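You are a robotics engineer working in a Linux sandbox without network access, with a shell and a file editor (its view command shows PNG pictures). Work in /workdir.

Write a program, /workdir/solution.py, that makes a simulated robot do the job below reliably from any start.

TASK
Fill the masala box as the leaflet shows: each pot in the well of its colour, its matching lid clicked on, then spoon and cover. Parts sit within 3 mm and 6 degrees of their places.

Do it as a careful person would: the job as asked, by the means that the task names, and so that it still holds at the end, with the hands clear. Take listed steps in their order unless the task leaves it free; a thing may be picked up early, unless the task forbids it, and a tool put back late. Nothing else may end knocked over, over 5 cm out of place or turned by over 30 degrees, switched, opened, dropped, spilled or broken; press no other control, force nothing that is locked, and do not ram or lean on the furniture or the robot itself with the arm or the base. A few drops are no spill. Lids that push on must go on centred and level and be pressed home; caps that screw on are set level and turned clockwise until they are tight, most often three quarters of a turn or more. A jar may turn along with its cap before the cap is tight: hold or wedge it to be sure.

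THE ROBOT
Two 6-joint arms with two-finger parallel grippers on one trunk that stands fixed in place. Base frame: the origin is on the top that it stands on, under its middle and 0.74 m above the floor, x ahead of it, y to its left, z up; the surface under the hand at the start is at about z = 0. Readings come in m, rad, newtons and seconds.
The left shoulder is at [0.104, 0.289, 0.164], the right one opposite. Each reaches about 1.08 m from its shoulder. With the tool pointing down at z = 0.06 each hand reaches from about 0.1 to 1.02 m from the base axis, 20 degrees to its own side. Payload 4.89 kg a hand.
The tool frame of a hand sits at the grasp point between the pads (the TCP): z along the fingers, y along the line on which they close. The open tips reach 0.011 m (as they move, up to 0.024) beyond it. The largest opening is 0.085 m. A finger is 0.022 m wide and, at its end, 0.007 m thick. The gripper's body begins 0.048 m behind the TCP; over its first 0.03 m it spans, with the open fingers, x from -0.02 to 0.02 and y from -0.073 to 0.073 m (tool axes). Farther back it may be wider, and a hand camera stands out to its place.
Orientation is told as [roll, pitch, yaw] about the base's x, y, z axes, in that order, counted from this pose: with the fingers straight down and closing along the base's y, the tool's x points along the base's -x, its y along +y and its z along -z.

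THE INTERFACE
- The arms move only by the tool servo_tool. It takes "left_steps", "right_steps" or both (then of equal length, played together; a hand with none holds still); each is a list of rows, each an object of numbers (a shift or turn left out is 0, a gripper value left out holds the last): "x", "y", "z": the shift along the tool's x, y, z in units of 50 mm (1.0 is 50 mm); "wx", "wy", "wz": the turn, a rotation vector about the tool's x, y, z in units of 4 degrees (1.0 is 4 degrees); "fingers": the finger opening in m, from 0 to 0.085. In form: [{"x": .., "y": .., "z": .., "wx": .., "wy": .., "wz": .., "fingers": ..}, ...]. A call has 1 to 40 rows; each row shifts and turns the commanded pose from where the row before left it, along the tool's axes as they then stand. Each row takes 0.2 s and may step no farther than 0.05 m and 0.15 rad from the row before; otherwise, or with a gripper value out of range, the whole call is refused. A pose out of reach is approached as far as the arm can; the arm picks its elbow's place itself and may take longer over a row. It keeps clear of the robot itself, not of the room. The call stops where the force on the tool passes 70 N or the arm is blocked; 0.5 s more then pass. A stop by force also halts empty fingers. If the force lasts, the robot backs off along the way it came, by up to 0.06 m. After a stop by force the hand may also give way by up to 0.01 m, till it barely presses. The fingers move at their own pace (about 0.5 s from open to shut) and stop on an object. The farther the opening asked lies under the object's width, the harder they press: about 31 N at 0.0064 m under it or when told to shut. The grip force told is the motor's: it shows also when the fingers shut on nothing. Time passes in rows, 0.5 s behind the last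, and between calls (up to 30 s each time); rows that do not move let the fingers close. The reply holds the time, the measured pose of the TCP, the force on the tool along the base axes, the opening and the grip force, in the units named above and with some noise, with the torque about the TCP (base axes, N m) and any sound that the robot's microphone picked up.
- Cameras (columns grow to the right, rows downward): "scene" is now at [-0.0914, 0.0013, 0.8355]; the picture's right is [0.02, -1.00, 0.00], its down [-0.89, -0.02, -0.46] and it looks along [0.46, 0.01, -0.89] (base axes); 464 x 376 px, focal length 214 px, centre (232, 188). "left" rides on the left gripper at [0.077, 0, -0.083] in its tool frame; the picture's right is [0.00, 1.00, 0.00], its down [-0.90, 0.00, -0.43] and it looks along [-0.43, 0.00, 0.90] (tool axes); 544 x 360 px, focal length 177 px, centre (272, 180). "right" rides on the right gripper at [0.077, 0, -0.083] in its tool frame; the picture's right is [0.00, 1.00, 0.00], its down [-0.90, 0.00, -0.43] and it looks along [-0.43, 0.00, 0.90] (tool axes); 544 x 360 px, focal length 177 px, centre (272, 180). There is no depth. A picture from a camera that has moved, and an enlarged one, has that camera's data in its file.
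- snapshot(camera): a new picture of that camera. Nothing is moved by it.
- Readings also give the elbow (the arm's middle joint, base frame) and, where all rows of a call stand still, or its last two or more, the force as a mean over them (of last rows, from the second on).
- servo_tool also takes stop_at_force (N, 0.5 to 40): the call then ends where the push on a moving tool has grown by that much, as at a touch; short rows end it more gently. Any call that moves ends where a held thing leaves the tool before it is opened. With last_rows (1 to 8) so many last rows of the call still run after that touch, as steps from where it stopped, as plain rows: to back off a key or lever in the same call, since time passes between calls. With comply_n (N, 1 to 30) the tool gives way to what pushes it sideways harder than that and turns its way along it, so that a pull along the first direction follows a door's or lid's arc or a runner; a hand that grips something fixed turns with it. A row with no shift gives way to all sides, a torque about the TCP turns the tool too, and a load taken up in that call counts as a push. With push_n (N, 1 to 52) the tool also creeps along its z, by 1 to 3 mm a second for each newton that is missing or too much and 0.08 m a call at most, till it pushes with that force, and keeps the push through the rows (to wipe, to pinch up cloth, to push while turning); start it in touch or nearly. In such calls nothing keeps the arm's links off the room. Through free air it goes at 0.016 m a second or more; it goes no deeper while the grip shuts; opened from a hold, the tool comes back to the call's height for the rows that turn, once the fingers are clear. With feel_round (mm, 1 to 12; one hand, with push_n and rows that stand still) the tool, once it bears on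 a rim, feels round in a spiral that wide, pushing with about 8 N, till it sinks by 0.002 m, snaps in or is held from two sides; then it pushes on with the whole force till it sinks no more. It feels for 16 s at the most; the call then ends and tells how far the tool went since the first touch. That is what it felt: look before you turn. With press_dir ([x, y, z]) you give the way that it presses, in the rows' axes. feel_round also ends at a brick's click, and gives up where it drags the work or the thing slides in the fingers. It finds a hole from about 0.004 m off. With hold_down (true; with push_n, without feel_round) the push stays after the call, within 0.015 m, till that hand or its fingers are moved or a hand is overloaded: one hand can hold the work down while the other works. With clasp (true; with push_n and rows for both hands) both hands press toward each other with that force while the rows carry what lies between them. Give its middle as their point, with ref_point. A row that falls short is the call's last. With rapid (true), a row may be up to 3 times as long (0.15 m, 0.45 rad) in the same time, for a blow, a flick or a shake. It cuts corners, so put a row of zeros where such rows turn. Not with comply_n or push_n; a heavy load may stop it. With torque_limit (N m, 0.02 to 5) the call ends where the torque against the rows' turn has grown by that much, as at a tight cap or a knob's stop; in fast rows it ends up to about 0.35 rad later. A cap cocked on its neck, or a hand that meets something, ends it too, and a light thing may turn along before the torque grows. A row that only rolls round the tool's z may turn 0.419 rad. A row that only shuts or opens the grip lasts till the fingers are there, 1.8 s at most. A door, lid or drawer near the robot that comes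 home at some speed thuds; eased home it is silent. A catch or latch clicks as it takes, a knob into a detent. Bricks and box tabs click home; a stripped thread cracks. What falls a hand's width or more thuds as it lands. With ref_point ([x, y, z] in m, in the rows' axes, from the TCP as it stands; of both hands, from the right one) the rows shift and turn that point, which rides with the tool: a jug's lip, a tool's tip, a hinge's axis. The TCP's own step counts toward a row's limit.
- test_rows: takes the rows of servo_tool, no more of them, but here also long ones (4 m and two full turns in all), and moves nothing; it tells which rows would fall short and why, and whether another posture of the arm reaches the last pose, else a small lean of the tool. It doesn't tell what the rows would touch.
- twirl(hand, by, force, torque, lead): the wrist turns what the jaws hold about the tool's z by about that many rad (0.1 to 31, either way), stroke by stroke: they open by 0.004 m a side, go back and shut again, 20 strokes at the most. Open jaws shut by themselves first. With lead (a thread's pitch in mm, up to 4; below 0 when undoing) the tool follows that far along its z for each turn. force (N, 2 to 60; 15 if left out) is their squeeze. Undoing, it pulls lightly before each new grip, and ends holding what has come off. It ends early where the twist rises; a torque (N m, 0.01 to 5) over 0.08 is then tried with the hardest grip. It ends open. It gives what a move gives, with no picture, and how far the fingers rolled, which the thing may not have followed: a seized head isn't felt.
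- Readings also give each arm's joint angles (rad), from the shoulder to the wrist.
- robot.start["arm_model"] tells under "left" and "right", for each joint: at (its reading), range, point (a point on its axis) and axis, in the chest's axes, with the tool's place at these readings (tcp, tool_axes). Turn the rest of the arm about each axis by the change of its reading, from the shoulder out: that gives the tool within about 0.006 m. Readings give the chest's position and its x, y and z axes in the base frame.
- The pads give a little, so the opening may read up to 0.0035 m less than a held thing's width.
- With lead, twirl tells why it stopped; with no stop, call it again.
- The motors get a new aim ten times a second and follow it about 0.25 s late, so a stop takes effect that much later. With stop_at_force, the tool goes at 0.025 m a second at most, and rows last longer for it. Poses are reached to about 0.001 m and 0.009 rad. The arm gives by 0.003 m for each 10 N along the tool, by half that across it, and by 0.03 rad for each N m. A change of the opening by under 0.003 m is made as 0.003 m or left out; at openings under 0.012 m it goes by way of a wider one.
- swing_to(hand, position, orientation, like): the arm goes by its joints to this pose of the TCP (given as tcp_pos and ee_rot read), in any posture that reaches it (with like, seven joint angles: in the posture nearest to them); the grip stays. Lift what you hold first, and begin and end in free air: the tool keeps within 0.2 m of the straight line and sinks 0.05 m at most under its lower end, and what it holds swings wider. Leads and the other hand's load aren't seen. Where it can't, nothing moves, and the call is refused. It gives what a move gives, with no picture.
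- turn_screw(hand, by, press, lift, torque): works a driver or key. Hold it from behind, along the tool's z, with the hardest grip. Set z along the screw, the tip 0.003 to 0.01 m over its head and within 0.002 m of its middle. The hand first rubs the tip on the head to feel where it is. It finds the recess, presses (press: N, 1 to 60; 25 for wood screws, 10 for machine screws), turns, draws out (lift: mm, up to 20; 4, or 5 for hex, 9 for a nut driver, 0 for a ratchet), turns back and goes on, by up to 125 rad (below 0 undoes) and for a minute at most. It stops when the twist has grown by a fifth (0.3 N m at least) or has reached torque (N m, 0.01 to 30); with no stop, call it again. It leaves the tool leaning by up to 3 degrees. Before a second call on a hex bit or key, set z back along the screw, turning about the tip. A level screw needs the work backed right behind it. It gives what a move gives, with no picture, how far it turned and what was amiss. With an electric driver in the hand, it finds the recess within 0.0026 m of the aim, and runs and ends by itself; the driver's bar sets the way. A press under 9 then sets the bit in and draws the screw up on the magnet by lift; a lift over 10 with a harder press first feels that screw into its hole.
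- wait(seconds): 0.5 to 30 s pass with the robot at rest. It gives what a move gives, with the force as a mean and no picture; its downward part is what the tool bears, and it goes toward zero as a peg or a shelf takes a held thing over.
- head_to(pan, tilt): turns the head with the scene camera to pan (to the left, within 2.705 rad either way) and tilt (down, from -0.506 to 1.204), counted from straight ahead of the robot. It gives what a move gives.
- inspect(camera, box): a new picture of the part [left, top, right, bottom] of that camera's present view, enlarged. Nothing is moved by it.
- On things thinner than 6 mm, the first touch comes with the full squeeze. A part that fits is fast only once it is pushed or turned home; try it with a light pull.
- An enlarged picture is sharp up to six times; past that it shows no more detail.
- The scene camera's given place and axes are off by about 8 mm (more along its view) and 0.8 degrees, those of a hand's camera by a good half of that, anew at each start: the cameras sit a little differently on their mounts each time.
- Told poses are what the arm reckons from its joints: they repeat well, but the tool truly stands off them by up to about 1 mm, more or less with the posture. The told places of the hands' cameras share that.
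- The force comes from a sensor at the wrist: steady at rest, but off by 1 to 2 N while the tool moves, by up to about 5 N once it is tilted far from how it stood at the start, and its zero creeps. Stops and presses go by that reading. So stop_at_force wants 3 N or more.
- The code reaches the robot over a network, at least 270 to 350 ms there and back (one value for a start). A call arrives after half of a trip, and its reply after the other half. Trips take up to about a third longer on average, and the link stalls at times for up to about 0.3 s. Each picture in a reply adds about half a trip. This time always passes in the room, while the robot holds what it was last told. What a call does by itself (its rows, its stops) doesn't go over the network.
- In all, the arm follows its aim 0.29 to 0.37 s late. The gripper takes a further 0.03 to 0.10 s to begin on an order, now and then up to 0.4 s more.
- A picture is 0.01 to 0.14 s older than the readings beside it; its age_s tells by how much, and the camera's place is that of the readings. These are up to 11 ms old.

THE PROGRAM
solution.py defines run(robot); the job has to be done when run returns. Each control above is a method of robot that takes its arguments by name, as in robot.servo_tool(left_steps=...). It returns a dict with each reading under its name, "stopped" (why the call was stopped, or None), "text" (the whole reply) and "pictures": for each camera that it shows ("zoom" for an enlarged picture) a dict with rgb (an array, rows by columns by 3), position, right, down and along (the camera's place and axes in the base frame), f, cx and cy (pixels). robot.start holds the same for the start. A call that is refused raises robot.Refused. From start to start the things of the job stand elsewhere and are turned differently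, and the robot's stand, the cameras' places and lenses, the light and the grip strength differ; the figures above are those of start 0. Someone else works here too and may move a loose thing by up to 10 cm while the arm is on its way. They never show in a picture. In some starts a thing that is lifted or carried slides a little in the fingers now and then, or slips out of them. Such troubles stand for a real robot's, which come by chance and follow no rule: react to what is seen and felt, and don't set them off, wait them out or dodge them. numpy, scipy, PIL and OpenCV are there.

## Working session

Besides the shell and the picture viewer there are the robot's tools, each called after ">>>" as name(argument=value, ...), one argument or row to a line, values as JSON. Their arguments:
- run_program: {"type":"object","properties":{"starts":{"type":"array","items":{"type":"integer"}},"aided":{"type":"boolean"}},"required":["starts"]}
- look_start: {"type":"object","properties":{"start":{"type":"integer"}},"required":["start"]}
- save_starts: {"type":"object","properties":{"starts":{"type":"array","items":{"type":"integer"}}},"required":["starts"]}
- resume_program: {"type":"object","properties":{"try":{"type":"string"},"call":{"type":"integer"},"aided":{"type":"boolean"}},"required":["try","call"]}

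Start 0 reads:
time_s: 0.0
left_tcp_pos: [0.5032, 0.4294, 0.2646]
left_ee_rot: [0.0, 0.0, 0.0]
left_wrist_force: [0.0, 0.0, 0.0]
left_moment: [0.0, 0.0, 0.0]
left_finger_gap: 0.0852
left_grasp_force: 0.1
left_joint angles: [-0.328, -0.147, 0.0, 1.916, 1.77, 1.571, -0.328]
left_elbow: [0.0042, 0.3929, 0.5849]
right_tcp_pos: [0.5413, -0.1476, 0.3228]
right_ee_rot: [0.0, 0.0, 0.0]
right_wrist_force: [0.0, 0.0, 0.0]
right_moment: [0.0, 0.0, 0.0]
right_finger_gap: 0.0852
right_grasp_force: 0.0
right_joint angles: [0.271, 0.106, 0.0, 1.52, 1.627, 1.571, 0.271]
right_elbow: [0.1019, -0.401, 0.587]
chest position: [-0.0001, -0.0, 0.1641]
chest axes: [[1.0, 0.0, 0.0], [0.0, 1.0, 0.0], [0.0, 0.0, 1.0]]
head pan, tilt: [0.019, 1.091]
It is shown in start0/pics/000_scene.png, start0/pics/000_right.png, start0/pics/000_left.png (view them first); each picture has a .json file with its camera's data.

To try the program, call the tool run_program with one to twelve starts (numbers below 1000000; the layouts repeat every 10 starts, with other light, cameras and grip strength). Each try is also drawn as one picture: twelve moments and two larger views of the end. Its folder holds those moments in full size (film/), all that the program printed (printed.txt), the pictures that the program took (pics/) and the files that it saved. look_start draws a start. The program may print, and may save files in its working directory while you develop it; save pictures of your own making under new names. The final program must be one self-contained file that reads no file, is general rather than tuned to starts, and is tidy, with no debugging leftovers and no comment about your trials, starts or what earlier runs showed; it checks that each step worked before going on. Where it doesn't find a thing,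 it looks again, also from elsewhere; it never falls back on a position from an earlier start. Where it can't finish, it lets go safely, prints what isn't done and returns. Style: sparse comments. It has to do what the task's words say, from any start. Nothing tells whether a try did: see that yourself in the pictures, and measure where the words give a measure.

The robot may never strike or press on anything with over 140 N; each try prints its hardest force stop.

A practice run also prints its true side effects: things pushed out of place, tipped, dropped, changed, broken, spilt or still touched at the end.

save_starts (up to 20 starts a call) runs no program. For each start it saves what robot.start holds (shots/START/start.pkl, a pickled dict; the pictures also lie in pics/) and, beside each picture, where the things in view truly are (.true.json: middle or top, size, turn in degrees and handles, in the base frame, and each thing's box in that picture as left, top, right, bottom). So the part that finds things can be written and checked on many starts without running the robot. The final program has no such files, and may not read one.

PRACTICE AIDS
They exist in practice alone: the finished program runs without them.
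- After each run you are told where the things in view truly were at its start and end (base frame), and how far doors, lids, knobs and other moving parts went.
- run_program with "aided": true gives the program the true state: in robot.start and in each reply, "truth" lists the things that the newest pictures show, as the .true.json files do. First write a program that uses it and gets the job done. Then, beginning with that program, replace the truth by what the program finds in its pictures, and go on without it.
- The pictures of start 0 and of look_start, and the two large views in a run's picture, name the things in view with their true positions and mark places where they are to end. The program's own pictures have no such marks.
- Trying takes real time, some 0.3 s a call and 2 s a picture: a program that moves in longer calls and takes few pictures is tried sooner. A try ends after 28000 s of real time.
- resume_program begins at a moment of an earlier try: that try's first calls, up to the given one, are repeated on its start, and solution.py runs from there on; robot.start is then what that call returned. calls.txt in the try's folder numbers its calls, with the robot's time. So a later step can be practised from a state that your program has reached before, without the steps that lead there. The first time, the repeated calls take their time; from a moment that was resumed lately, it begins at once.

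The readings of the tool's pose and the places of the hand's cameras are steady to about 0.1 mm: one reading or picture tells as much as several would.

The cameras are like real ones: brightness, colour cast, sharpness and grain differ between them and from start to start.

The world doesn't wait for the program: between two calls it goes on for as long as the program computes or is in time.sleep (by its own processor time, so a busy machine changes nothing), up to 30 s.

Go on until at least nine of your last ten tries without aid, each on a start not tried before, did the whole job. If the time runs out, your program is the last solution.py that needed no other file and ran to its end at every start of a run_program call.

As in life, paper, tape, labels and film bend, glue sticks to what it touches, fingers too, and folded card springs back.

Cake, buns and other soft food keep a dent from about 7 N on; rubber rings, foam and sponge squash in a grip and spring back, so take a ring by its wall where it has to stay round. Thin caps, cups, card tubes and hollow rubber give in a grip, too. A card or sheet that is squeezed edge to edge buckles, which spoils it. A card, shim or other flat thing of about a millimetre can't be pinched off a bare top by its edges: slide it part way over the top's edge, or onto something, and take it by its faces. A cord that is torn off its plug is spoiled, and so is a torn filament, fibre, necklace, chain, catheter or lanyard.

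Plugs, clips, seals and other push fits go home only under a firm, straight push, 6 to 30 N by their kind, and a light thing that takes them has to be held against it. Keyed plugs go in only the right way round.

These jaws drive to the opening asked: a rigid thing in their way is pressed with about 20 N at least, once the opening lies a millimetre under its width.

```bash
cd /workdir; ls -laR . | head -50; cat start0/pics/*.json; nproc; free -g; python3 -c "import numpy, scipy, cv2, PIL; print(numpy.__version__, scipy.__version__, cv2.__version__, PIL.__version__)"; python3 --version
```

```text
.:
total 16
drwxr-xr-x  4 agent agent 4096 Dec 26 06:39 .
drwxr-xr-x 22 root  root  4096 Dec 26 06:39 ..
drwxr-xr-x  2 agent agent 4096 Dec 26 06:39 pics
drwxr-xr-x  3 agent agent 4096 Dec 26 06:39 start0

./pics:
total 8
drwxr-xr-x 2 agent agent 4096 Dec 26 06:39 .
drwxr-xr-x 4 agent agent 4096 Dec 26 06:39 ..

./start0:
total 12
drwxr-xr-x 3 agent agent 4096 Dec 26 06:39 .
drwxr-xr-x 4 agent agent 4096 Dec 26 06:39 ..
drwxr-xr-x 2 agent agent 4096 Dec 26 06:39 pics

./start0/pics:
total 912
drwxr-xr-x 2 agent agent   4096 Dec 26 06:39 .
drwxr-xr-x 3 agent agent   4096 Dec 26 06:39 ..
-rw-r--r-- 1 agent agent    196 Jan  1  1970 000_left.json
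-rw-r--r-- 1 agent agent 320691 Jan  1  1970 000_left.png
-rw-r--r-- 1 agent agent    197 Jan  1  1970 000_right.json
-rw-r--r-- 1 agent agent 303137 Jan  1  1970 000_right.png
-rw-r--r-- 1 agent agent    197 Jan  1  1970 000_scene.json
-rw-r--r-- 1 agent agent 279364 Jan  1  1970 000_scene.png
{"position": [0.4263, 0.4281, 0.3469], "right": [0.0013, 1.0, -0.001], "down": [0.9023, -0.0007, 0.4312], "along": [0.4312, -0.0014, -0.9023], "f": 177.4, "cx": 272.0, "cy": 180.0, "age_s": 0.039}{"position": [0.4647, -0.1487, 0.4058], "right": [0.0011, 1.0, -0.0006], "down": [0.9022, -0.0007, 0.4313], "along": [0.4313, -0.001, -0.9022], "f": 177.4, "cx": 272.0, "cy": 180.0, "age_s": 0.048}{"position": [-0.0914, 0.0013, 0.8355], "right": [0.0192, -0.9998, 0.0], "down": [-0.8867, -0.017, -0.4621], "along": [0.462, 0.0089, -0.8868], "f": 214.0, "cx": 232.0, "cy": 188.0, "age_s": 0.045}2
               total        used        free      shared  buff/cache   available
Mem:               3           0           3           0           0           3
Swap:              0           0           0
2.3.5 1.16.1 4.12.0 12.3.0
Python 3.13.15
```

View /workdir/start0/pics/000_scene.png

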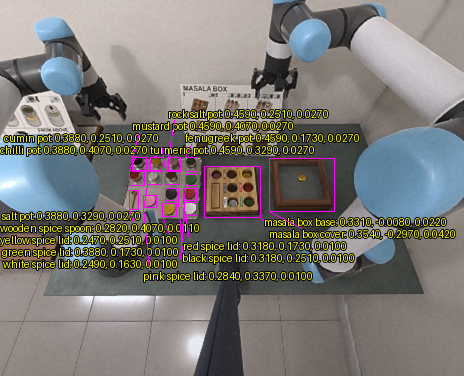

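View /workdir/start0/pics/000_right.png

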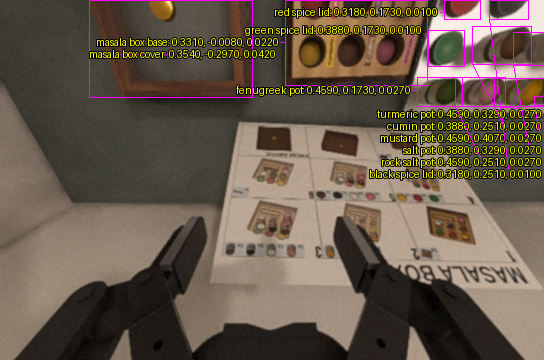

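View /workdir/start0/pics/000_left.png

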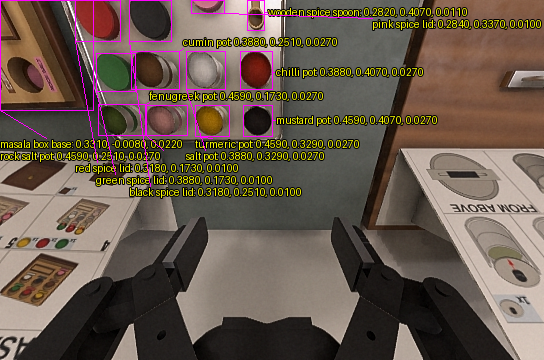

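>>> save_starts(
  starts=[0,1,2,3,4,5,6,7,8,9,10,11,12,13,14,15,16,17,18,19],
)

```text
shots/0: start.pkl, pics/000_scene.true.json, pics/000_right.true.json, pics/000_left.true.json
shots/1: start.pkl, pics/000_scene.true.json, pics/000_right.true.json, pics/000_left.true.json
shots/2: start.pkl, pics/000_scene.true.json, pics/000_right.true.json, pics/000_left.true.json
shots/3: start.pkl, pics/000_scene.true.json, pics/000_right.true.json, pics/000_left.true.json
shots/4: start.pkl, pics/000_scene.true.json, pics/000_right.true.json, pics/000_left.true.json
shots/5: start.pkl, pics/000_scene.true.json, pics/000_right.true.json, pics/000_left.true.json
shots/6: start.pkl, pics/000_scene.true.json, pics/000_right.true.json, pics/000_left.true.json
shots/7: start.pkl, pics/000_scene.true.json, pics/000_right.true.json, pics/000_left.true.json
shots/8: start.pkl, pics/000_scene.true.json, pics/000_right.true.json, pics/000_left.true.json
shots/9: start.pkl, pics/000_scene.true.json, pics/000_right.true.json, pics/000_left.true.json
shots/10: start.pkl, pics/000_scene.true.json, pics/000_right.true.json, pics/000_left.true.json
shots/11: start.pkl, pics/000_scene.true.json, pics/000_right.true.json, pics/000_left.true.json
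shots/12: start.pkl, pics/000_scene.true.json, pics/000_right.true.json, pics/000_left.true.json
shots/13: start.pkl, pics/000_scene.true.json, pics/000_right.true.json, pics/000_left.true.json
shots/14: start.pkl, pics/000_scene.true.json, pics/000_right.true.json, pics/000_left.true.json
shots/15: start.pkl, pics/000_scene.true.json, pics/000_right.true.json, pics/000_left.true.json
shots/16: start.pkl, pics/000_scene.true.json, pics/000_right.true.json, pics/000_left.true.json
shots/17: start.pkl, pics/000_scene.true.json, pics/000_right.true.json, pics/000_left.true.json
shots/18: start.pkl, pics/000_scene.true.json, pics/000_right.true.json, pics/000_left.true.json
shots/19: start.pkl, pics/000_scene.true.json, pics/000_right.true.json, pics/000_left.true.json
```

>>> look_start(
  start=1,
)

```text
time_s: 0.0
left_tcp_pos: [0.5155, 0.222, 0.3349]
left_ee_rot: [0.0, 0.0, 0.0]
left_wrist_force: [0.0, 0.0, 0.0]
left_moment: [0.0, 0.0, 0.0]
left_finger_gap: 0.0851
left_grasp_force: 0.0
left_joint angles: [0.138, -0.031, 0.0, 1.634, 1.6, 1.571, 0.138]
left_elbow: [0.0459, 0.415, 0.5891]
right_tcp_pos: [0.5079, -0.2389, 0.2939]
right_ee_rot: [0.0, 0.002, 0.0]
right_wrist_force: [0.0, 0.0, 0.0]
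right_moment: [0.0, 0.0, 0.0]
right_finger_gap: 0.0851
right_grasp_force: 0.0
right_joint angles: [0.103, -0.058, 0.0, 1.761, 1.703, 1.571, 0.103]
right_elbow: [0.0352, -0.4158, 0.588]
chest position: [-0.0, 0.0, 0.164]
chest axes: [[1.0, 0.0, 0.0], [0.0, 1.0, 0.0], [0.0, 0.0, 1.0]]
head pan, tilt: [-0.216, 1.162]
pictures: runs/002_start1/pics/000_scene.png, runs/002_start1/pics/000_right.png, runs/002_start1/pics/000_left.png
```

```bash
cd /workdir; ls shots/0 shots/0/pics; cat shots/0/pics/000_scene.true.json; python3 -c "
import pickle
d=pickle.load(open('shots/0/start.pkl','rb'))
for k,v in d.items():
    if k=='pictures':
        for c,p in v.items(): print(c,{a:(b if a!='rgb' else b.shape) for a,b in p.items()})
    else: print(k,repr(v))
"
```

```text
shots/0:
pics
start.pkl

shots/0/pics:
000_left.json
000_left.png
000_left.true.json
000_right.json
000_right.png
000_right.true.json
000_scene.json
000_scene.png
000_scene.true.json
{"time_s": 0.0, "things": [{"name": "masala box base", "centre": [0.331, -0.008, 0.022], "size": [0.226, 0.226, 0.043], "yaw": -178.0, "tilt": 0, "foot_top_z": [0.0, 0.043], "box": [204, 166, 260, 217]}, {"name": "turmeric pot", "centre": [0.459, 0.329, 0.027], "size": [0.046, 0.046, 0.046], "yaw": -90.0, "tilt": 0, "foot_top_z": [0.004, 0.05], "box": [150, 157, 163, 171]}, {"name": "chilli pot", "centre": [0.388, 0.407, 0.027], "size": [0.046, 0.046, 0.046], "yaw": -90.0, "tilt": 0, "foot_top_z": [0.004, 0.05], "box": [129, 170, 144, 185]}, {"name": "fenugreek pot", "centre": [0.459, 0.173, 0.027], "size": [0.046, 0.046, 0.046], "yaw": -90.0, "tilt": 0, "foot_top_z": [0.004, 0.05], "box": [185, 157, 197, 171]}, {"name": "cumin pot", "centre": [0.388, 0.251, 0.027], "size": [0.046, 0.046, 0.046], "yaw": -90.0, "tilt": 0, "foot_top_z":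 [0.004, 0.05], "box": [165, 170, 179, 184]}, {"name": "mustard pot", "centre": [0.459, 0.407, 0.027], "size": [0.046, 0.046, 0.046], "yaw": -90.0, "tilt": 0, "foot_top_z": [0.004, 0.05], "box": [132, 157, 146, 171]}, {"name": "salt pot", "centre": [0.388, 0.329, 0.027], "size": [0.046, 0.046, 0.046], "yaw": -90.0, "tilt": 0, "foot_top_z": [0.004, 0.05], "box": [147, 170, 161, 184]}, {"name": "rock salt pot", "centre": [0.459, 0.251, 0.027], "size": [0.046, 0.046, 0.046], "yaw": -90.0, "tilt": 0, "foot_top_z": [0.004, 0.05], "box": [168, 157, 180, 171]}, {"name": "wooden spice spoon", "centre": [0.282, 0.407, 0.011], "size": [0.1, 0.024, 0.014], "yaw": 0.0, "tilt": 0, "foot_top_z": [0.004, 0.018], "box": [129, 190, 138, 209]}, {"name": "masala box cover", "centre": [0.354, -0.297, 0.042], "size": [0.226, 0.226, 0.083], "yaw": -90.0, "tilt": 0, "foot_top_z": [0.0, 0.083], "box": [269, 158, 334, 211]}, {"name": "yellow spice lid", "centre": [0.247, 0.251, 0.01], "size": [0.053, 0.053, 0.012], "yaw": 90.0, "tilt": 0, "foot_top_z": [0.004, 0.016], "box": [162, 203, 176, 216]}, {"name": "red spice lid", "centre": [0.318, 0.173, 0.01], "size": [0.053, 0.053, 0.012], "yaw": 90.0, "tilt": 0, "foot_top_z": [0.004, 0.016], "box": [183, 188, 196, 200]}, {"name": "green spice lid", "centre": [0.388, 0.173, 0.01], "size": [0.053, 0.053, 0.012], "yaw": 90.0, "tilt": 0, "foot_top_z": [0.004, 0.016], "box": [185, 174, 197, 185]}, {"name": "black spice lid", "centre": [0.318, 0.251, 0.01], "size": [0.053, 0.053, 0.012], "yaw": 90.0, "tilt": 0, "foot_top_z": [0.004, 0.016], "box": [165, 188, 178, 200]}, {"name": "white spice lid", "centre": [0.249, 0.163, 0.01], "size": [0.053, 0.053, 0.012], "yaw": -84.0, "tilt": 0, "foot_top_z": [0.004, 0.016], "box": [184, 202, 197, 215]}, {"name": "pink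 spice lid", "centre": [0.284, 0.337, 0.01], "size": [0.053, 0.053, 0.012], "yaw": -117.0, "tilt": 0, "foot_top_z": [0.004, 0.016], "box": [143, 195, 156, 207]}]}stopped None
text 'time_s: 0.0\nleft_tcp_pos: [0.5032, 0.4294, 0.2646]\nleft_ee_rot: [0.0, 0.0, 0.0]\nleft_wrist_force: [0.0, 0.0, 0.0]\nleft_moment: [0.0, 0.0, 0.0]\nleft_finger_gap: 0.0852\nleft_grasp_force: 0.1\nleft_joint angles: [-0.328, -0.147, 0.0, 1.916, 1.77, 1.571, -0.328]\nleft_elbow: [0.0042, 0.3929, 0.5849]\nright_tcp_pos: [0.5413, -0.1476, 0.3228]\nright_ee_rot: [0.0, 0.0, 0.0]\nright_wrist_force: [0.0, 0.0, 0.0]\nright_moment: [0.0, 0.0, 0.0]\nright_finger_gap: 0.0852\nright_grasp_force: 0.0\nright_joint angles: [0.271, 0.106, 0.0, 1.52, 1.627, 1.571, 0.271]\nright_elbow: [0.1019, -0.401, 0.587]\nchest position: [-0.0001, -0.0, 0.1641]\nchest axes: [[1.0, 0.0, 0.0], [0.0, 1.0, 0.0], [0.0, 0.0, 1.0]]\nhead pan, tilt: [0.019, 1.091]'
time_s 0.0
left_tcp_pos [0.5032, 0.4294, 0.2646]
left_ee_rot [0.0, 0.0, 0.0]
left_wrist_force [0.0, 0.0, 0.0]
left_moment [0.0, 0.0, 0.0]
left_finger_gap 0.0852
left_grasp_force 0.1
left_joint angles [-0.328, -0.147, 0.0, 1.916, 1.77, 1.571, -0.328]
left_elbow [0.0042, 0.3929, 0.5849]
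right_tcp_pos [0.5413, -0.1476, 0.3228]
right_ee_rot [0.0, 0.0, 0.0]
right_wrist_force [0.0, 0.0, 0.0]
right_moment [0.0, 0.0, 0.0]
right_finger_gap 0.0852
right_grasp_force 0.0
right_joint angles [0.271, 0.106, 0.0, 1.52, 1.627, 1.571, 0.271]
right_elbow [0.1019, -0.401, 0.587]
chest position [-0.0001, -0.0, 0.1641]
chest axes [[1.0, 0.0, 0.0], [0.0, 1.0, 0.0], [0.0, 0.0, 1.0]]
head pan, tilt [0.019, 1.091]
scene {'position': array([-0.0914,  0.0013,  0.8355]), 'right': array([ 0.0192, -0.9998,  0.    ]), 'down': array([-0.8867, -0.017 , -0.4621]), 'along': array([ 0.462 ,  0.0089, -0.8868]), 'f': 214.0, 'cx': 232.0, 'cy': 188.0, 'age_s': 0.045, 'rgb': (376, 464, 3)}
right {'position': array([ 0.4647, -0.1487,  0.4058]), 'right': array([ 1.1e-03,  1.0e+00, -6.0e-04]), 'down': array([ 9.022e-01, -7.000e-04,  4.313e-01]), 'along': array([ 0.4313, -0.001 , -0.9022]), 'f': 177.4, 'cx': 272.0, 'cy': 180.0, 'age_s': 0.048, 'rgb': (360, 544, 3)}
left {'position': array([0.4263, 0.4281, 0.3469]), 'right': array([ 0.0013,  1.    , -0.001 ]), 'down': array([ 9.023e-01, -7.000e-04,  4.312e-01]), 'along': array([ 0.4312, -0.0014, -0.9023]), 'f': 177.4, 'cx': 272.0, 'cy': 180.0, 'age_s': 0.039, 'rgb': (360, 544, 3)}
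arm_model {'left': {'at': [-0.3283, -0.14573, 0.0, 1.91585, 1.76976, 1.5708, -0.3283], 'range': [[-2.96706, 2.96706], [-1.65806, 1.95477], [0.0, 0.0], [0.03491, 2.86234], [-1.15192, 4.76475], [-2.96706, 2.96706], [-3.05433, 3.05433]], 'point': [[0.06, 0.42, 0.0], [0.1045, 0.2894, 0.0], [0.1045, 0.2894, 0.0], [0.0038, 0.3935, 0.4205], [0.3675, 0.5174, 0.3429], [0.4085, 0.3972, 0.3429], [0.5031, 0.4294, 0.2429]], 'axis': [[0.0, 0.0, -1.0], [-0.3225, 0.9466, 0.0], [0.0, 0.0, 0.0], [-0.3225, 0.9466, 0.0], [0.3225, -0.9466, 0.0], [0.9466, 0.3225, -0.0003], [0.0003, 0.0001, 1.0]], 'slides': [False, False, False, False, False, False, False], 'tcp': [0.5031, 0.4294, 0.1009], 'tool_axes': [[-1.0, -0.0001, 0.0003], [-0.0001, 1.0, -0.0001], [-0.0003, -0.0001, -1.0]]}, 'right': {'at': [0.27, 0.10664, 0.0, 1.51966, 1.6263, 1.57027, 0.26965], 'range': [[-2.96706, 2.96706], [-1.65806, 1.95477], [0.0, 0.0], [0.03491, 2.86234], [-1.15192, 4.76475], [-2.96706, 2.96706], [-3.05433, 3.05433]], 'point': [[0.06, -0.42, 0.0], [0.0232, -0.287, 0.0], [0.0232, -0.287, 0.0], [0.1017, -0.4012, 0.4226], [0.4789, -0.2968, 0.4009], [0.445, -0.1744, 0.4009], [0.5414, -0.1477, 0.3009]], 'axis': [[0.0, 0.0, 1.0], [-0.2667, 0.9638, 0.0], [0.0, 0.0, 0.0], [-0.2667, 0.9638, 0.0], [0.2667, -0.9638, 0.0], [-0.9638, -0.2667, 0.0], [-0.0002, 0.0004, -1.0]], 'slides': [False, False, False, False, False, False, False], 'tcp': [0.5414, -0.1476, 0.1589], 'tool_axes': [[-1.0, -0.0003, 0.0002], [-0.0003, 1.0, 0.0004], [-0.0002, 0.0004, -1.0]]}}
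```

```bash
cd /workdir; mkdir -p v; python3 -c "
from PIL import Image
W=Image.new('RGB',(464*4,376*3))
for i in range(12):
    W.paste(Image.open(f'shots/{i}/pics/000_scene.png'),(464*(i%4),376*(i//4)))
W.save('v/scenes.png')
"
```

```text
(no output)
```

View /workdir/v/scenes.png

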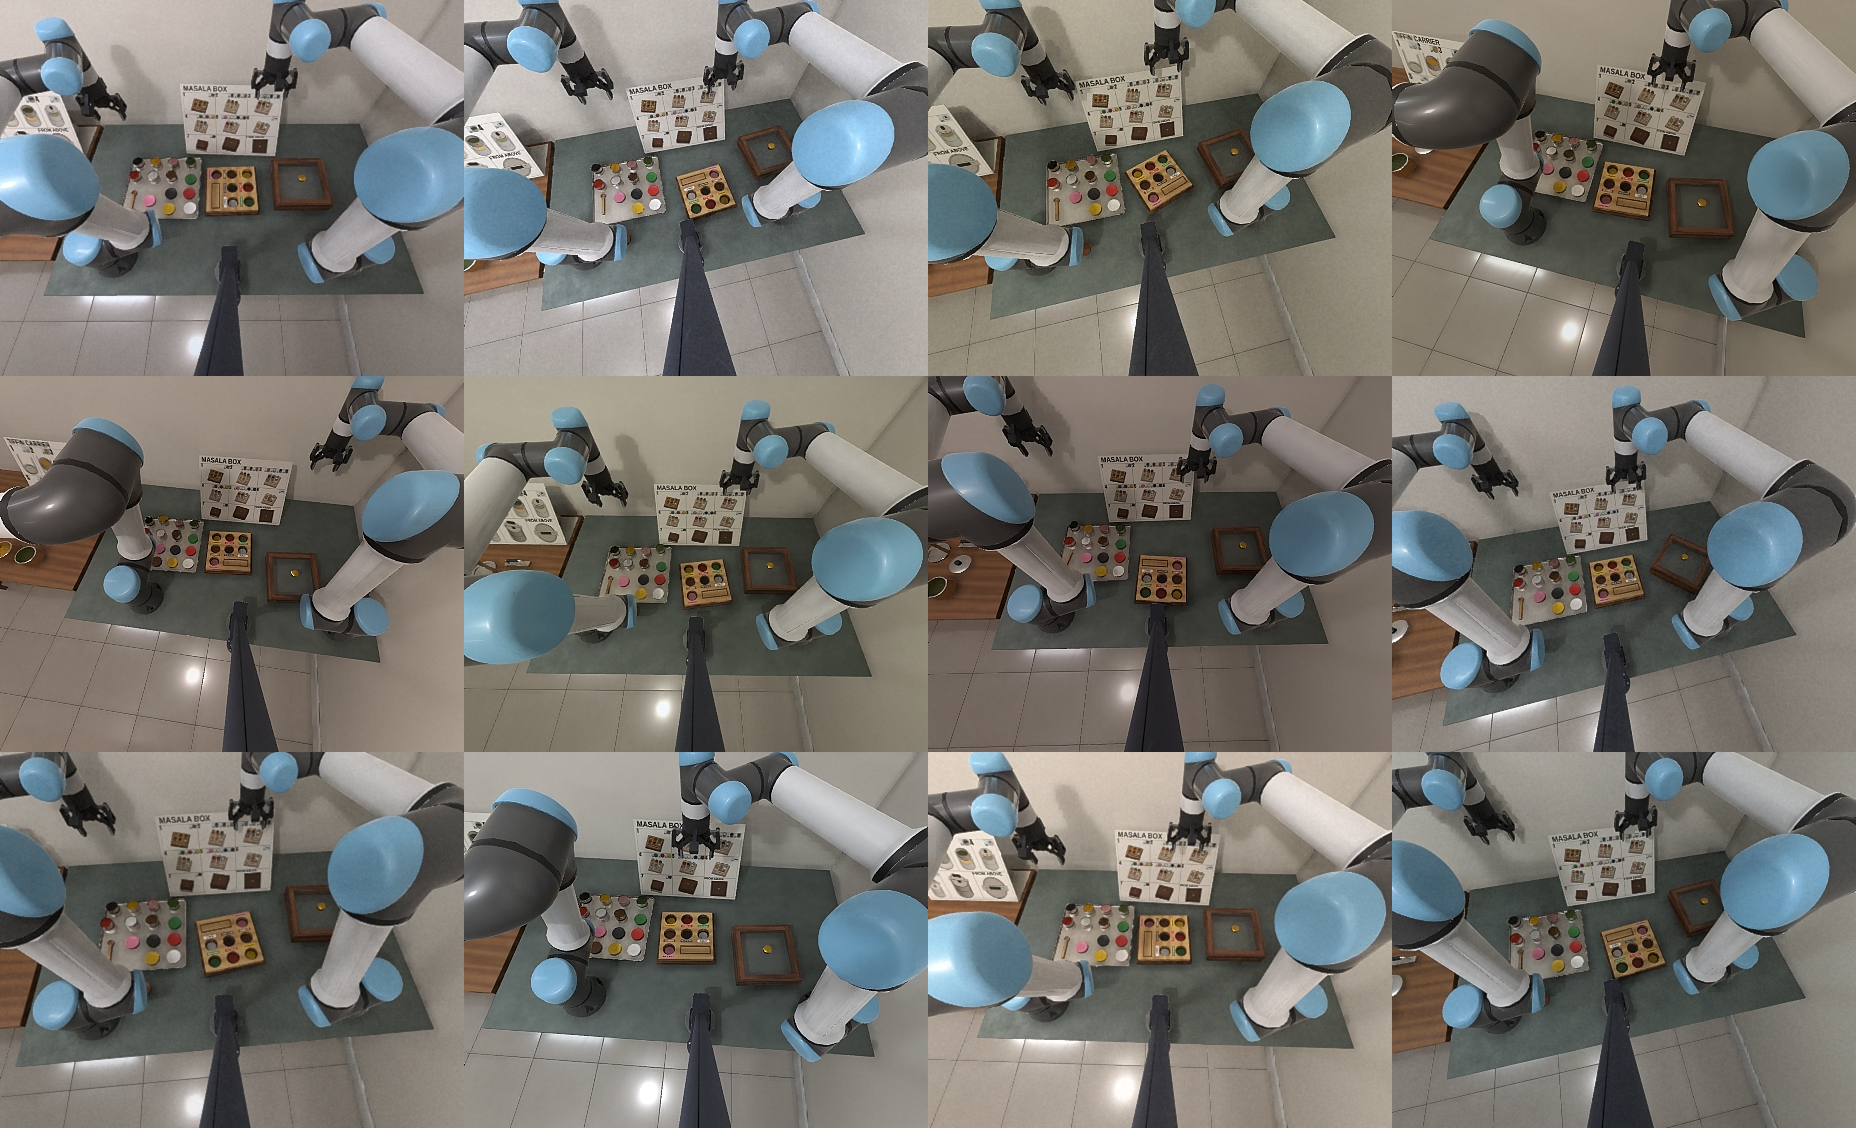

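```bash
cd /workdir; python3 -c "
import json,pickle
for s in range(11):
    th={}
    for c in ['scene','left','right']:
        for t in json.load(open(f'shots/{s}/pics/000_{c}.true.json'))['things']: th[t['name']]=t
    d=pickle.load(open(f'shots/{s}/start.pkl','rb'))
    print('---',s,d['left_tcp_pos'],d['right_tcp_pos'],d['head pan, tilt'],[ (c,p['f']) for c,p in d['pictures'].items()])
    print('; '.join(f\"{n.replace(' spice','').replace('masala box ','')} {t['centre'][0]:.3f},{t['centre'][1]:.3f},{t['centre'][2]:.3f} {t['yaw']:.0f}\" for n,t in sorted(th.items())))
"
```

```text
--- 0 [0.5032, 0.4294, 0.2646] [0.5413, -0.1476, 0.3228] [0.019, 1.091] [('scene', 214.0), ('right', 177.4), ('left', 177.4)]
black lid 0.318,0.251,0.010 90; chilli pot 0.388,0.407,0.027 -90; cumin pot 0.388,0.251,0.027 -90; fenugreek pot 0.459,0.173,0.027 -90; green lid 0.388,0.173,0.010 90; base 0.331,-0.008,0.022 -178; cover 0.354,-0.297,0.042 -90; mustard pot 0.459,0.407,0.027 -90; pink lid 0.284,0.337,0.010 -117; red lid 0.318,0.173,0.010 90; rock salt pot 0.459,0.251,0.027 -90; salt pot 0.388,0.329,0.027 -90; turmeric pot 0.459,0.329,0.027 -90; white lid 0.249,0.163,0.010 -84; wooden spoon 0.282,0.407,0.011 0; yellow lid 0.247,0.251,0.010 90
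--- 1 [0.5155, 0.222, 0.3349] [0.5079, -0.2389, 0.2939] [-0.216, 1.162] [('scene', 192.4), ('right', 177.4), ('left', 177.4)]
black lid 0.268,0.201,0.010 90; brown lid 0.074,0.272,0.006 -175; chilli pot 0.338,0.357,0.027 -90; cumin pot 0.338,0.201,0.027 -90; fenugreek pot 0.409,0.123,0.027 -90; green lid 0.338,0.123,0.010 90; base 0.208,-0.109,0.022 96; cover 0.340,-0.457,0.042 96; mustard pot 0.425,0.366,0.027 -42; red lid 0.268,0.123,0.010 90; rock salt pot 0.409,0.201,0.027 -90; salt pot 0.338,0.279,0.027 -90; turmeric pot 0.409,0.279,0.027 -90; white lid 0.197,0.123,0.010 90; wooden spoon 0.251,0.352,0.011 -1; yellow lid 0.197,0.201,0.010 90
--- 2 [0.5165, 0.2195, 0.2989] [0.5354, -0.1686, 0.334] [-0.213, 1.185] [('scene', 204.7), ('right', 177.4), ('left', 177.4)]
black lid 0.268,0.201,0.010 90; brown lid 0.047,0.261,0.006 -85; chilli pot 0.338,0.357,0.027 -90; cumin pot 0.338,0.201,0.027 -90; fenugreek pot 0.409,0.123,0.027 -90; green lid 0.338,0.123,0.010 90; base 0.270,-0.085,0.022 -70; cover 0.305,-0.428,0.042 99; mustard pot 0.424,0.356,0.027 8; red lid 0.268,0.123,0.010 90; rock salt pot 0.420,0.189,0.027 17; salt pot 0.338,0.279,0.027 -90; turmeric pot 0.409,0.279,0.027 -90; white lid 0.197,0.123,0.010 90; wooden spoon 0.232,0.357,0.011 0; yellow lid 0.197,0.201,0.010 90
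--- 3 [0.162, 0.7992, 0.3477] [0.5609, 0.0116, 0.3136] [0.248, 1.11] [('scene', 227.1), ('right', 177.4), ('left', 177.4)]
black lid 0.311,0.354,0.010 91; brown lid 0.165,0.514,0.006 -151; chilli pot 0.378,0.512,0.027 -89; cumin pot 0.382,0.356,0.027 -89; fenugreek pot 0.454,0.279,0.027 -89; green lid 0.383,0.278,0.010 91; base 0.291,0.089,0.022 -86; cover 0.276,-0.201,0.042 -78; mustard pot 0.449,0.513,0.027 -89; red lid 0.313,0.276,0.010 91; rock salt pot 0.452,0.357,0.027 -89; salt pot 0.380,0.434,0.027 -89; turmeric pot 0.450,0.435,0.027 -89; white lid 0.242,0.275,0.010 91; wooden spoon 0.272,0.509,0.011 1; yellow lid 0.240,0.353,0.010 91
--- 4 [0.1678, 0.7969, 0.3075] [0.6537, -0.2824, 0.2727] [0.133, 1.155] [('scene', 183.9), ('right', 177.4), ('left', 177.4)]
black lid 0.309,0.351,0.010 93; brown lid 0.234,0.425,0.010 93; chilli pot 0.370,0.511,0.027 -87; cumin pot 0.380,0.356,0.027 -87; fenugreek pot 0.455,0.282,0.027 -87; green lid 0.385,0.278,0.010 93; base 0.329,0.083,0.022 -85; cover 0.233,-0.219,0.042 95; mustard pot 0.441,0.516,0.027 -87; red lid 0.314,0.273,0.010 93; rock salt pot 0.450,0.360,0.027 -87; salt pot 0.375,0.433,0.027 -87; turmeric pot 0.462,0.448,0.027 -118; white lid 0.243,0.269,0.010 93; wooden spoon 0.264,0.505,0.011 3; yellow lid 0.239,0.347,0.010 93
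--- 5 [0.4548, 0.3289, 0.3062] [0.5378, -0.16, 0.2939] [0.003, 1.072] [('scene', 186.9), ('right', 177.4), ('left', 177.4)]
black lid 0.268,0.251,0.010 90; chilli pot 0.338,0.394,0.027 -177; cumin pot 0.338,0.251,0.027 -90; fenugreek pot 0.426,0.181,0.027 81; green lid 0.338,0.173,0.010 90; base 0.253,-0.039,0.022 -82; cover 0.317,-0.338,0.042 -91; mustard pot 0.409,0.407,0.027 -90; pink lid 0.256,0.343,0.010 -173; red lid 0.268,0.173,0.010 90; rock salt pot 0.409,0.251,0.027 -90; salt pot 0.338,0.329,0.027 -90; turmeric pot 0.409,0.329,0.027 -90; white lid 0.197,0.173,0.010 90; wooden spoon 0.232,0.407,0.011 0; yellow lid 0.197,0.251,0.010 90
--- 6 [0.6155, 0.452, 0.3234] [0.5398, -0.1546, 0.2574] [-0.019, 1.14] [('scene', 196.4), ('right', 177.4), ('left', 177.4)]
black lid 0.318,0.251,0.010 90; chilli pot 0.388,0.407,0.027 -90; cumin pot 0.388,0.251,0.027 -90; fenugreek pot 0.459,0.173,0.027 -90; green lid 0.388,0.173,0.010 90; base 0.204,-0.022,0.022 86; cover 0.338,-0.384,0.042 0; mustard pot 0.477,0.400,0.027 -123; pink lid 0.318,0.329,0.010 90; red lid 0.318,0.173,0.010 90; rock salt pot 0.459,0.251,0.027 -90; salt pot 0.388,0.329,0.027 -90; turmeric pot 0.459,0.329,0.027 -90; white lid 0.247,0.173,0.010 90; wooden spoon 0.299,0.413,0.011 167; yellow lid 0.247,0.251,0.010 90
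--- 7 [0.6558, 0.3144, 0.2966] [0.5373, -0.1613, 0.3332] [-0.222, 1.031] [('scene', 198.1), ('right', 177.4), ('left', 177.4)]
black lid 0.318,0.201,0.010 90; chilli pot 0.388,0.357,0.027 -90; cumin pot 0.388,0.201,0.027 -90; fenugreek pot 0.459,0.123,0.027 -90; green lid 0.388,0.123,0.010 90; base 0.323,-0.065,0.022 -90; cover 0.338,-0.389,0.042 46; mustard pot 0.459,0.357,0.027 -90; pink lid 0.318,0.279,0.010 90; red lid 0.318,0.123,0.010 90; rock salt pot 0.459,0.201,0.027 -90; salt pot 0.388,0.279,0.027 -90; turmeric pot 0.459,0.279,0.027 -90; white lid 0.247,0.123,0.010 90; wooden spoon 0.282,0.357,0.011 0; yellow lid 0.247,0.201,0.010 90
--- 8 [0.6118, 0.3791, 0.2596] [0.607, -0.1285, 0.2563] [-0.082, 1.129] [('scene', 239.0), ('right', 177.4), ('left', 177.4)]
black lid 0.318,0.251,0.010 90; brown lid 0.138,0.275,0.006 -146; chilli pot 0.388,0.419,0.027 114; cumin pot 0.388,0.251,0.027 -90; fenugreek pot 0.459,0.173,0.027 -90; green lid 0.388,0.173,0.010 90; base 0.286,-0.031,0.022 98; cover 0.380,-0.386,0.042 -93; mustard pot 0.459,0.407,0.027 -90; red lid 0.318,0.173,0.010 90; rock salt pot 0.459,0.251,0.027 -90; salt pot 0.388,0.329,0.027 -90; turmeric pot 0.459,0.329,0.027 -90; white lid 0.247,0.173,0.010 90; wooden spoon 0.282,0.407,0.011 0; yellow lid 0.247,0.251,0.010 90
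--- 9 [0.17, 0.7905, 0.2876] [0.4728, 0.0454, 0.2991] [0.073, 1.11] [('scene', 229.6), ('right', 177.4), ('left', 177.4)]
black lid 0.318,0.351,0.010 90; brown lid 0.247,0.429,0.010 90; chilli pot 0.388,0.507,0.027 -90; cumin pot 0.388,0.351,0.027 -90; fenugreek pot 0.459,0.273,0.027 -90; green lid 0.388,0.273,0.010 90; base 0.316,0.072,0.022 -87; cover 0.256,-0.230,0.042 -175; mustard pot 0.462,0.517,0.027 107; red lid 0.318,0.273,0.010 90; rock salt pot 0.459,0.351,0.027 -90; salt pot 0.388,0.429,0.027 -90; turmeric pot 0.459,0.429,0.027 -90; white lid 0.247,0.273,0.010 90; wooden spoon 0.282,0.507,0.011 0; yellow lid 0.247,0.351,0.010 90
--- 10 [0.4775, 0.3934, 0.2975] [0.5546, -0.0844, 0.2923] [0.024, 1.117] [('scene', 213.2), ('right', 177.4), ('left', 177.4)]
black lid 0.318,0.251,0.010 90; chilli pot 0.388,0.407,0.027 -90; cumin pot 0.388,0.251,0.027 -90; fenugreek pot 0.459,0.173,0.027 -90; green lid 0.388,0.173,0.010 90; base 0.331,-0.008,0.022 -178; cover 0.354,-0.297,0.042 -90; mustard pot 0.459,0.407,0.027 -90; pink lid 0.284,0.337,0.010 -117; red lid 0.318,0.173,0.010 90; rock salt pot 0.459,0.251,0.027 -90; salt pot 0.388,0.329,0.027 -90; turmeric pot 0.459,0.329,0.027 -90; white lid 0.249,0.163,0.010 -84; wooden spoon 0.282,0.407,0.011 0; yellow lid 0.247,0.251,0.010 90
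```

```bash
cd /workdir; cat > solution.py <<'EOF'
import numpy as np
from scipy.spatial.transform import Rotation as Rot
from PIL import Image

def run(robot):
    r = robot.inspect(camera="scene", box=[175, 78, 290, 160])
    print(r["text"])
    print({k:(v if k!='rgb' else v.shape) for k,v in r["pictures"]["zoom"].items()})
    r = robot.inspect(camera="scene", box=[198, 160, 268, 222])
    r = robot.inspect(camera="scene", box=[120, 150, 210, 225])
    r = robot.inspect(camera="scene", box=[262, 150, 342, 218])
    r = robot.inspect(camera="right", box=[205, 115, 375, 215])
    r = robot.inspect(camera="right", box=[330, 115, 500, 215])
    r = robot.inspect(camera="right", box=[205, 190, 385, 295])
    r = robot.inspect(camera="right", box=[364, 190, 544, 295])
    print({k:(v if k!='rgb' else v.shape) for k,v in r["pictures"]["zoom"].items()})
    r = robot.inspect(camera="right", box=[0, 0, 544, 360])
    print({k:(v if k!='rgb' else v.shape) for k,v in r["pictures"]["zoom"].items()})
    r = robot.servo_tool(right_steps=[{"x":0.0,"y":0.5}])
    print(r["text"], list(r["pictures"]))
    r = robot.wait(seconds=0.5)
    print(r["text"], list(r["pictures"]))
    print(robot.start.get("truth"))
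EOF
```

```text
(no output)
```

>>> run_program(
  starts=[0],
  aided=true,
)

```text
start 0: the program ran to its end; ended at 8 s after 11 calls; force stops 0; side effects: none; picture: runs/003_start0/film.png
truly, at the start (base frame, m): masala box base middle [0.331, -0.008, 0.022], turned -178.0 degrees; turmeric pot middle [0.459, 0.329, 0.027], turned -90.0 degrees; chilli pot middle [0.388, 0.407, 0.027], turned -90.0 degrees; fenugreek pot middle [0.459, 0.173, 0.027], turned -90.0 degrees; cumin pot middle [0.388, 0.251, 0.027], turned -90.0 degrees; mustard pot middle [0.459, 0.407, 0.027], turned -90.0 degrees; salt pot middle [0.388, 0.329, 0.027], turned -90.0 degrees; rock salt pot middle [0.459, 0.251, 0.027], turned -90.0 degrees; wooden spice spoon middle [0.282, 0.407, 0.011], turned 0.0 degrees; masala box cover middle [0.354, -0.297, 0.042], turned -90.0 degrees; yellow spice lid middle [0.247, 0.251, 0.01], turned 90.0 degrees; red spice lid middle [0.318, 0.173, 0.01], turned 90.0 degrees; green spice lid middle [0.388, 0.173, 0.01], turned 90.0 degrees; black spice lid middle [0.318, 0.251, 0.01], turned 90.0 degrees; white spice lid middle [0.249, 0.163, 0.01], turned -84.0 degrees; pink spice lid middle [0.284, 0.337, 0.01], turned -117.0 degrees
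truly, at the end (base frame, m): masala box base middle [0.331, -0.008, 0.022], turned -178.0 degrees; turmeric pot middle [0.459, 0.329, 0.027], turned -90.0 degrees; chilli pot middle [0.388, 0.407, 0.027], turned -90.0 degrees; fenugreek pot middle [0.459, 0.173, 0.027], turned -90.0 degrees; cumin pot middle [0.388, 0.251, 0.027], turned -90.0 degrees; mustard pot middle [0.459, 0.407, 0.027], turned -90.0 degrees; salt pot middle [0.388, 0.329, 0.027], turned -90.0 degrees; rock salt pot middle [0.459, 0.251, 0.027], turned -90.0 degrees; wooden spice spoon middle [0.282, 0.407, 0.011], turned 0.0 degrees; masala box cover middle [0.354, -0.297, 0.042], turned -90.0 degrees; yellow spice lid middle [0.247, 0.251, 0.01], turned 90.0 degrees; red spice lid middle [0.318, 0.173, 0.01], turned 90.0 degrees; green spice lid middle [0.388, 0.173, 0.01], turned 90.0 degrees; black spice lid middle [0.318, 0.251, 0.01], turned 90.0 degrees; white spice lid middle [0.249, 0.163, 0.01], turned -84.0 degrees; pink spice lid middle [0.284, 0.337, 0.01], turned -117.0 degrees
314]
right_elbow: [0.113, -0.396, 0.585]
chest position: [-0.0001, -0.0, 0.1641]
chest axes: [[1.0, 0.0, 0.0], [0.0, 1.0, 0.0], [0.0, 0.0, 1.0]]
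head pan, tilt: [0.019, 1.091] []
[{'name': 'masala box base', 'centre': [0.331, -0.008, 0.022], 'size': [0.226, 0.226, 0.043], 'yaw': -178.0, 'tilt': 0, 'foot_top_z': [0.0, 0.043]}, {'name': 'turmeric pot', 'centre': [0.459, 0.329, 0.027], 'size': [0.046, 0.046, 0.046], 'yaw': -90.0, 'tilt': 0, 'foot_top_z': [0.004, 0.05]}, {'name': 'chilli pot', 'centre': [0.388, 0.407, 0.027], 'size': [0.046, 0.046, 0.046], 'yaw': -90.0, 'tilt': 0, 'foot_top_z': [0.004, 0.05]}, {'name': 'fenugreek pot', 'centre': [0.459, 0.173, 0.027], 'size': [0.046, 0.046, 0.046], 'yaw': -90.0, 'tilt': 0, 'foot_top_z': [0.004, 0.05]}, {'name': 'cumin pot', 'centre': [0.388, 0.251, 0.027], 'size': [0.046, 0.046, 0.046], 'yaw': -90.0, 'tilt': 0, 'foot_top_z': [0.004, 0.05]}, {'name': 'mustard pot', 'centre': [0.459, 0.407, 0.027], 'size': [0.046, 0.046, 0.046], 'yaw': -90.0, 'tilt': 0, 'foot_top_z': [0.004, 0.05]}, {'name': 'salt pot', 'centre': [0.388, 0.329, 0.027], 'size': [0.046, 0.046, 0.046], 'yaw': -90.0, 'tilt': 0, 'foot_top_z': [0.004, 0.05]}, {'name': 'rock salt pot', 'centre': [0.459, 0.251, 0.027], 'size': [0.046, 0.046, 0.046], 'yaw': -90.0, 'tilt': 0, 'foot_top_z': [0.004, 0.05]}, {'name': 'wooden spice spoon', 'centre': [0.282, 0.407, 0.011], 'size': [0.1, 0.024, 0.014], 'yaw': 0.0, 'tilt': 0, 'foot_top_z': [0.004, 0.018]}, {'name': 'masala box cover', 'centre': [0.354, -0.297, 0.042], 'size': [0.226, 0.226, 0.083], 'yaw': -90.0, 'tilt': 0, 'foot_top_z': [0.0, 0.083]}, {'name': 'yellow spice lid', 'centre': [0.247, 0.251, 0.01], 'size': [0.053, 0.053, 0.012], 'yaw': 90.0, 'tilt': 0, 'foot_top_z': [0.004, 0.016]}, {'name': 'red spice lid', 'centre': [0.318, 0.173, 0.01], 'size': [0.053, 0.053, 0.012], 'yaw': 90.0, 'tilt': 0, 'foot_top_z': [0.004, 0.016]}, {'name': 'green spice lid', 'centre':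 [0.388, 0.173, 0.01], 'size': [0.053, 0.053, 0.012], 'yaw': 90.0, 'tilt': 0, 'foot_top_z': [0.004, 0.016]}, {'name': 'black spice lid', 'centre': [0.318, 0.251, 0.01], 'size': [0.053, 0.053, 0.012], 'yaw': 90.0, 'tilt': 0, 'foot_top_z': [0.004, 0.016]}, {'name': 'white spice lid', 'centre': [0.249, 0.163, 0.01], 'size': [0.053, 0.053, 0.012], 'yaw': -84.0, 'tilt': 0, 'foot_top_z': [0.004, 0.016]}, {'name': 'pink spice lid', 'centre': [0.284, 0.337, 0.01], 'size': [0.053, 0.053, 0.012], 'yaw': -117.0, 'tilt': 0, 'foot_top_z': [0.004, 0.016]}]
```

```bash
cd /workdir; ls runs/003_start0 runs/003_start0/*/; head -c 5000 runs/003_start0/printed.txt; cat runs/003_start0/calls.txt
```

```text
runs/003_start0:
calls.txt
film
film.png
pics
printed.txt
solution.py

runs/003_start0/film/:
00_0s.png
01_0s.png
02_0s.png
03_6s.png
04_6s.png
05_6s.png
06_6s.png
07_6s.png
08_6s.png
09_8s.png
10_8s.png
11_8s.png

runs/003_start0/pics/:
000_left.json
000_left.png
000_right.json
000_right.png
000_scene.json
000_scene.png
001_zoom.json
001_zoom.png
002_zoom.json
002_zoom.png
003_zoom.json
003_zoom.png
004_zoom.json
004_zoom.png
005_zoom.json
005_zoom.png
006_zoom.json
006_zoom.png
007_zoom.json
007_zoom.png
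008_zoom.json
008_zoom.png
009_zoom.json
009_zoom.png
4.03 times; it has an f, cx and cy of its own
{'position': array([-0.0915,  0.0013,  0.8355]), 'right': array([ 0.0192, -0.9998,  0.    ]), 'down': array([-0.8867, -0.017 , -0.4621]), 'along': array([ 0.462 ,  0.0089, -0.8868]), 'f': 863.3, 'cx': 230.0, 'cy': 466.4, 'age_s': 0.046, 'rgb': (376, 464, 3)}
{'position': array([ 0.4647, -0.1487,  0.4058]), 'right': array([ 1.1e-03,  1.0e+00, -5.0e-04]), 'down': array([ 9.021e-01, -7.000e-04,  4.314e-01]), 'along': array([ 0.4314, -0.001 , -0.9021]), 'f': 536.2, 'cx': -278.0, 'cy': -8.9, 'age_s': 0.021, 'rgb': (360, 544, 3)}
{'position': array([ 0.4647, -0.1487,  0.4058]), 'right': array([ 1.1e-03,  1.0e+00, -5.0e-04]), 'down': array([ 9.022e-01, -7.000e-04,  4.314e-01]), 'along': array([ 0.4314, -0.001 , -0.9022]), 'f': 177.4, 'cx': 272.0, 'cy': 180.0, 'age_s': 0.038, 'rgb': (360, 544, 3)}
time_s: 6.1
left_tcp_pos: [0.5033, 0.4293, 0.2646]
left_ee_rot: [0.0, 0.0, 0.0]
left_wrist_force: [-0.1, 0.1, -0.1]
left_moment: [-0.01, -0.01, 0.0]
left_finger_gap: 0.0852
left_grasp_force: 0.1
left_joint angles: [-0.328, -0.145, 0.0, 1.916, 1.77, 1.571, -0.328]
left_elbow: [0.0042, 0.3939, 0.585]
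right_tcp_pos: [0.5408, -0.1228, 0.3231]
right_ee_rot: [-0.002, 0.0, 0.0]
right_wrist_force: [-0.1, -0.3, -0.2]
right_moment: [0.06, -0.02, 0.01]
right_finger_gap: 0.0852
right_grasp_force: 0.0
right_joint angles: [0.314, 0.136, 0.0, 1.485, 1.621, 1.573, 0.314]
right_elbow: [0.113, -0.3951, 0.5849]
right joints allow a turn about the tool's z of: [2.618, -3.316]
chest position: [-0.0001, -0.0, 0.1641]
chest axes: [[1.0, 0.0, 0.0], [0.0, 1.0, 0.0], [0.0, 0.0, 1.0]]
head pan, tilt: [0.019, 1.091] []
time_s: 7.4
left_tcp_pos: [0.5033, 0.4293, 0.2646]
left_ee_rot: [0.0, 0.0, 0.0]
left_wrist_force: [0.0, 0.0, -0.4]
left_mean force: [0.02, 0.04, 0.0]
left_moment: [0.01, -0.01, 0.0]
left_finger_gap: 0.0852
left_grasp_force: 0.1
left_joint angles: [-0.328, -0.145, 0.0, 1.916, 1.77, 1.571, -0.328]
left_elbow: [0.0042, 0.3939, 0.585]
right_tcp_pos: [0.5409, -0.123, 0.323]
right_ee_rot: [0.0, 0.0, 0.0]
right_wrist_force: [0.0, -0.5, 0.0]
right_mean force: [-0.05, -0.34, -0.09]
right_moment: [0.07, 0.0, 0.0]
right_finger_gap: 0.0852
right_grasp_force: 0.0
right_joint angles: [0.314, 0.136, 0.0, 1.485, 1.621, 1.571, 0.314]
right_elbow: [0.113, -0.396, 0.585]
chest position: [-0.0001, -0.0, 0.1641]
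chest axes: [[1.0, 0.0, 0.0], [0.0, 1.0, 0.0], [0.0, 0.0, 1.0]]
head pan, tilt: [0.019, 1.091] []
[{'name': 'masala box base', 'centre': [0.331, -0.008, 0.022], 'size': [0.226, 0.226, 0.043], 'yaw': -178.0, 'tilt': 0, 'foot_top_z': [0.0, 0.043]}, {'name': 'turmeric pot', 'centre': [0.459, 0.329, 0.027], 'size': [0.046, 0.046, 0.046], 'yaw': -90.0, 'tilt': 0, 'foot_top_z': [0.004, 0.05]}, {'name': 'chilli pot', 'centre': [0.388, 0.407, 0.027], 'size': [0.046, 0.046, 0.046], 'yaw': -90.0, 'tilt': 0, 'foot_top_z': [0.004, 0.05]}, {'name': 'fenugreek pot', 'centre': [0.459, 0.173, 0.027], 'size': [0.046, 0.046, 0.046], 'yaw': -90.0, 'tilt': 0, 'foot_top_z': [0.004, 0.05]}, {'name': 'cumin pot', 'centre': [0.388, 0.251, 0.027], 'size': [0.046, 0.046, 0.046], 'yaw': -90.0, 'tilt': 0, 'foot_top_z': [0.004, 0.05]}, {'name': 'mustard pot', 'centre': [0.459, 0.407, 0.027], 'size': [0.046, 0.046, 0.046], 'yaw': -90.0, 'tilt': 0, 'foot_top_z': [0.004, 0.05]}, {'name': 'salt pot', 'centre': [0.388, 0.329, 0.027], 'size': [0.046, 0.046, 0.046], 'yaw': -90.0, 'tilt': 0, 'foot_top_z': [0.004, 0.05]}, {'name': 'rock salt pot', 'centre': [0.459, 0.251, 0.027], 'size': [0.046, 0.046, 0.046], 'yaw': -90.0, 'tilt': 0, 'foot_top_z': [0.004, 0.05]}, {'name': 'wooden spice spoon', 'centre': [0.282, 0.407, 0.011], 'size': [0.1, 0.024, 0.014], 'yaw': 0.0, 'tilt': 0, 'foot_top_z': [0.004, 0.018]}, {'name': 'masala box cover', 'centre': [0.354, -0.297, 0.042], 'size': [0.226, 0.226, 0.083], 'yaw': -90.0, 'tilt': 0, 'foot_top_z': [0.0, 0.083]}, {'name': 'yellow spice lid', 'centre': [0.247, 0.251, 0.01], 'size': [0.053, 0.053, 0.012], 'yaw': 90.0, 'tilt': 0, 'foot_top_z': [0.004, 0.016]}, {'name': 'red spice lid', 'centre': [0.318, 0.173, 0.01], 'size': [0.053, 0.053, 0.012], 'yaw': 90.0, 'tilt': 0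, 'foot_top_z': [0.004, 0.016]}, {'name': 'green spice lid', 'centre': [0.388, 0.173, 0.01], 'size': [0.053, 0.053, 0.012], 'yaw': 90.0, 'tilt': 0, 'foot_top_z': [0.004, 0.016]}, {'name': 'black spice lid', 'centre': [0.318, 0.251, 0.01], 'size': [0.053, 0.053, 0.012], 'yaw': 90.0, 'tilt': 0, 'foot_top_z': [0.004, 0.016]}, {'name': 'white spice lid', 'centre': [0.249, 0.163, 0.01], 'size': [0.053, 0.053, 0.012], 'yaw': -84.0, 'tilt': 0, 'foot_top_z': [0.004, 0.016]}, {'name': 'pink spice lid', 'centre': [0.284, 0.337, 0.01], 'size': [0.053, 0.053, 0.012], 'yaw': -117.0, 'tilt': 0, 'foot_top_z': [0.004, 0.016]}]
1 0.2 s inspect
2 0.8 s inspect
3 1.4 s inspect
4 1.9 s inspect
5 2.4 s inspect
6 3.0 s inspect
7 3.6 s inspect
8 4.1 s inspect
9 4.7 s inspect
10 6.1 s servo_tool
11 7.4 s wait
```

```bash
cd /workdir; cat > mont.py <<'EOF'
import sys
from PIL import Image
def mont(files,out,cols,scale=1.0,rot=0):
    ims=[Image.open(f).convert('RGB') for f in files]
    if rot: ims=[i.rotate(rot) for i in ims]
    w=int(max(i.width for i in ims)*scale);h=int(max(i.height for i in ims)*scale)
    rows=(len(ims)+cols-1)//cols
    W=Image.new('RGB',(w*cols,h*rows))
    for k,i in enumerate(ims):
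        W.paste(i.resize((int(i.width*scale),int(i.height*scale)),Image.LANCZOS),(w*(k%cols),h*(k//cols)))
    W.save(out)
if __name__=='__main__':
    mont(sys.argv[5:],sys.argv[1],int(sys.argv[2]),float(sys.argv[3]),int(sys.argv[4]))
EOF
python3 mont.py v/a.png 2 1.7 0 runs/003_start0/pics/00[1-4]_zoom.png; python3 mont.py v/b.png 2 1.7 180 runs/003_start0/pics/00{8,7,6,5}_zoom.png
```

```text
(no output)
```

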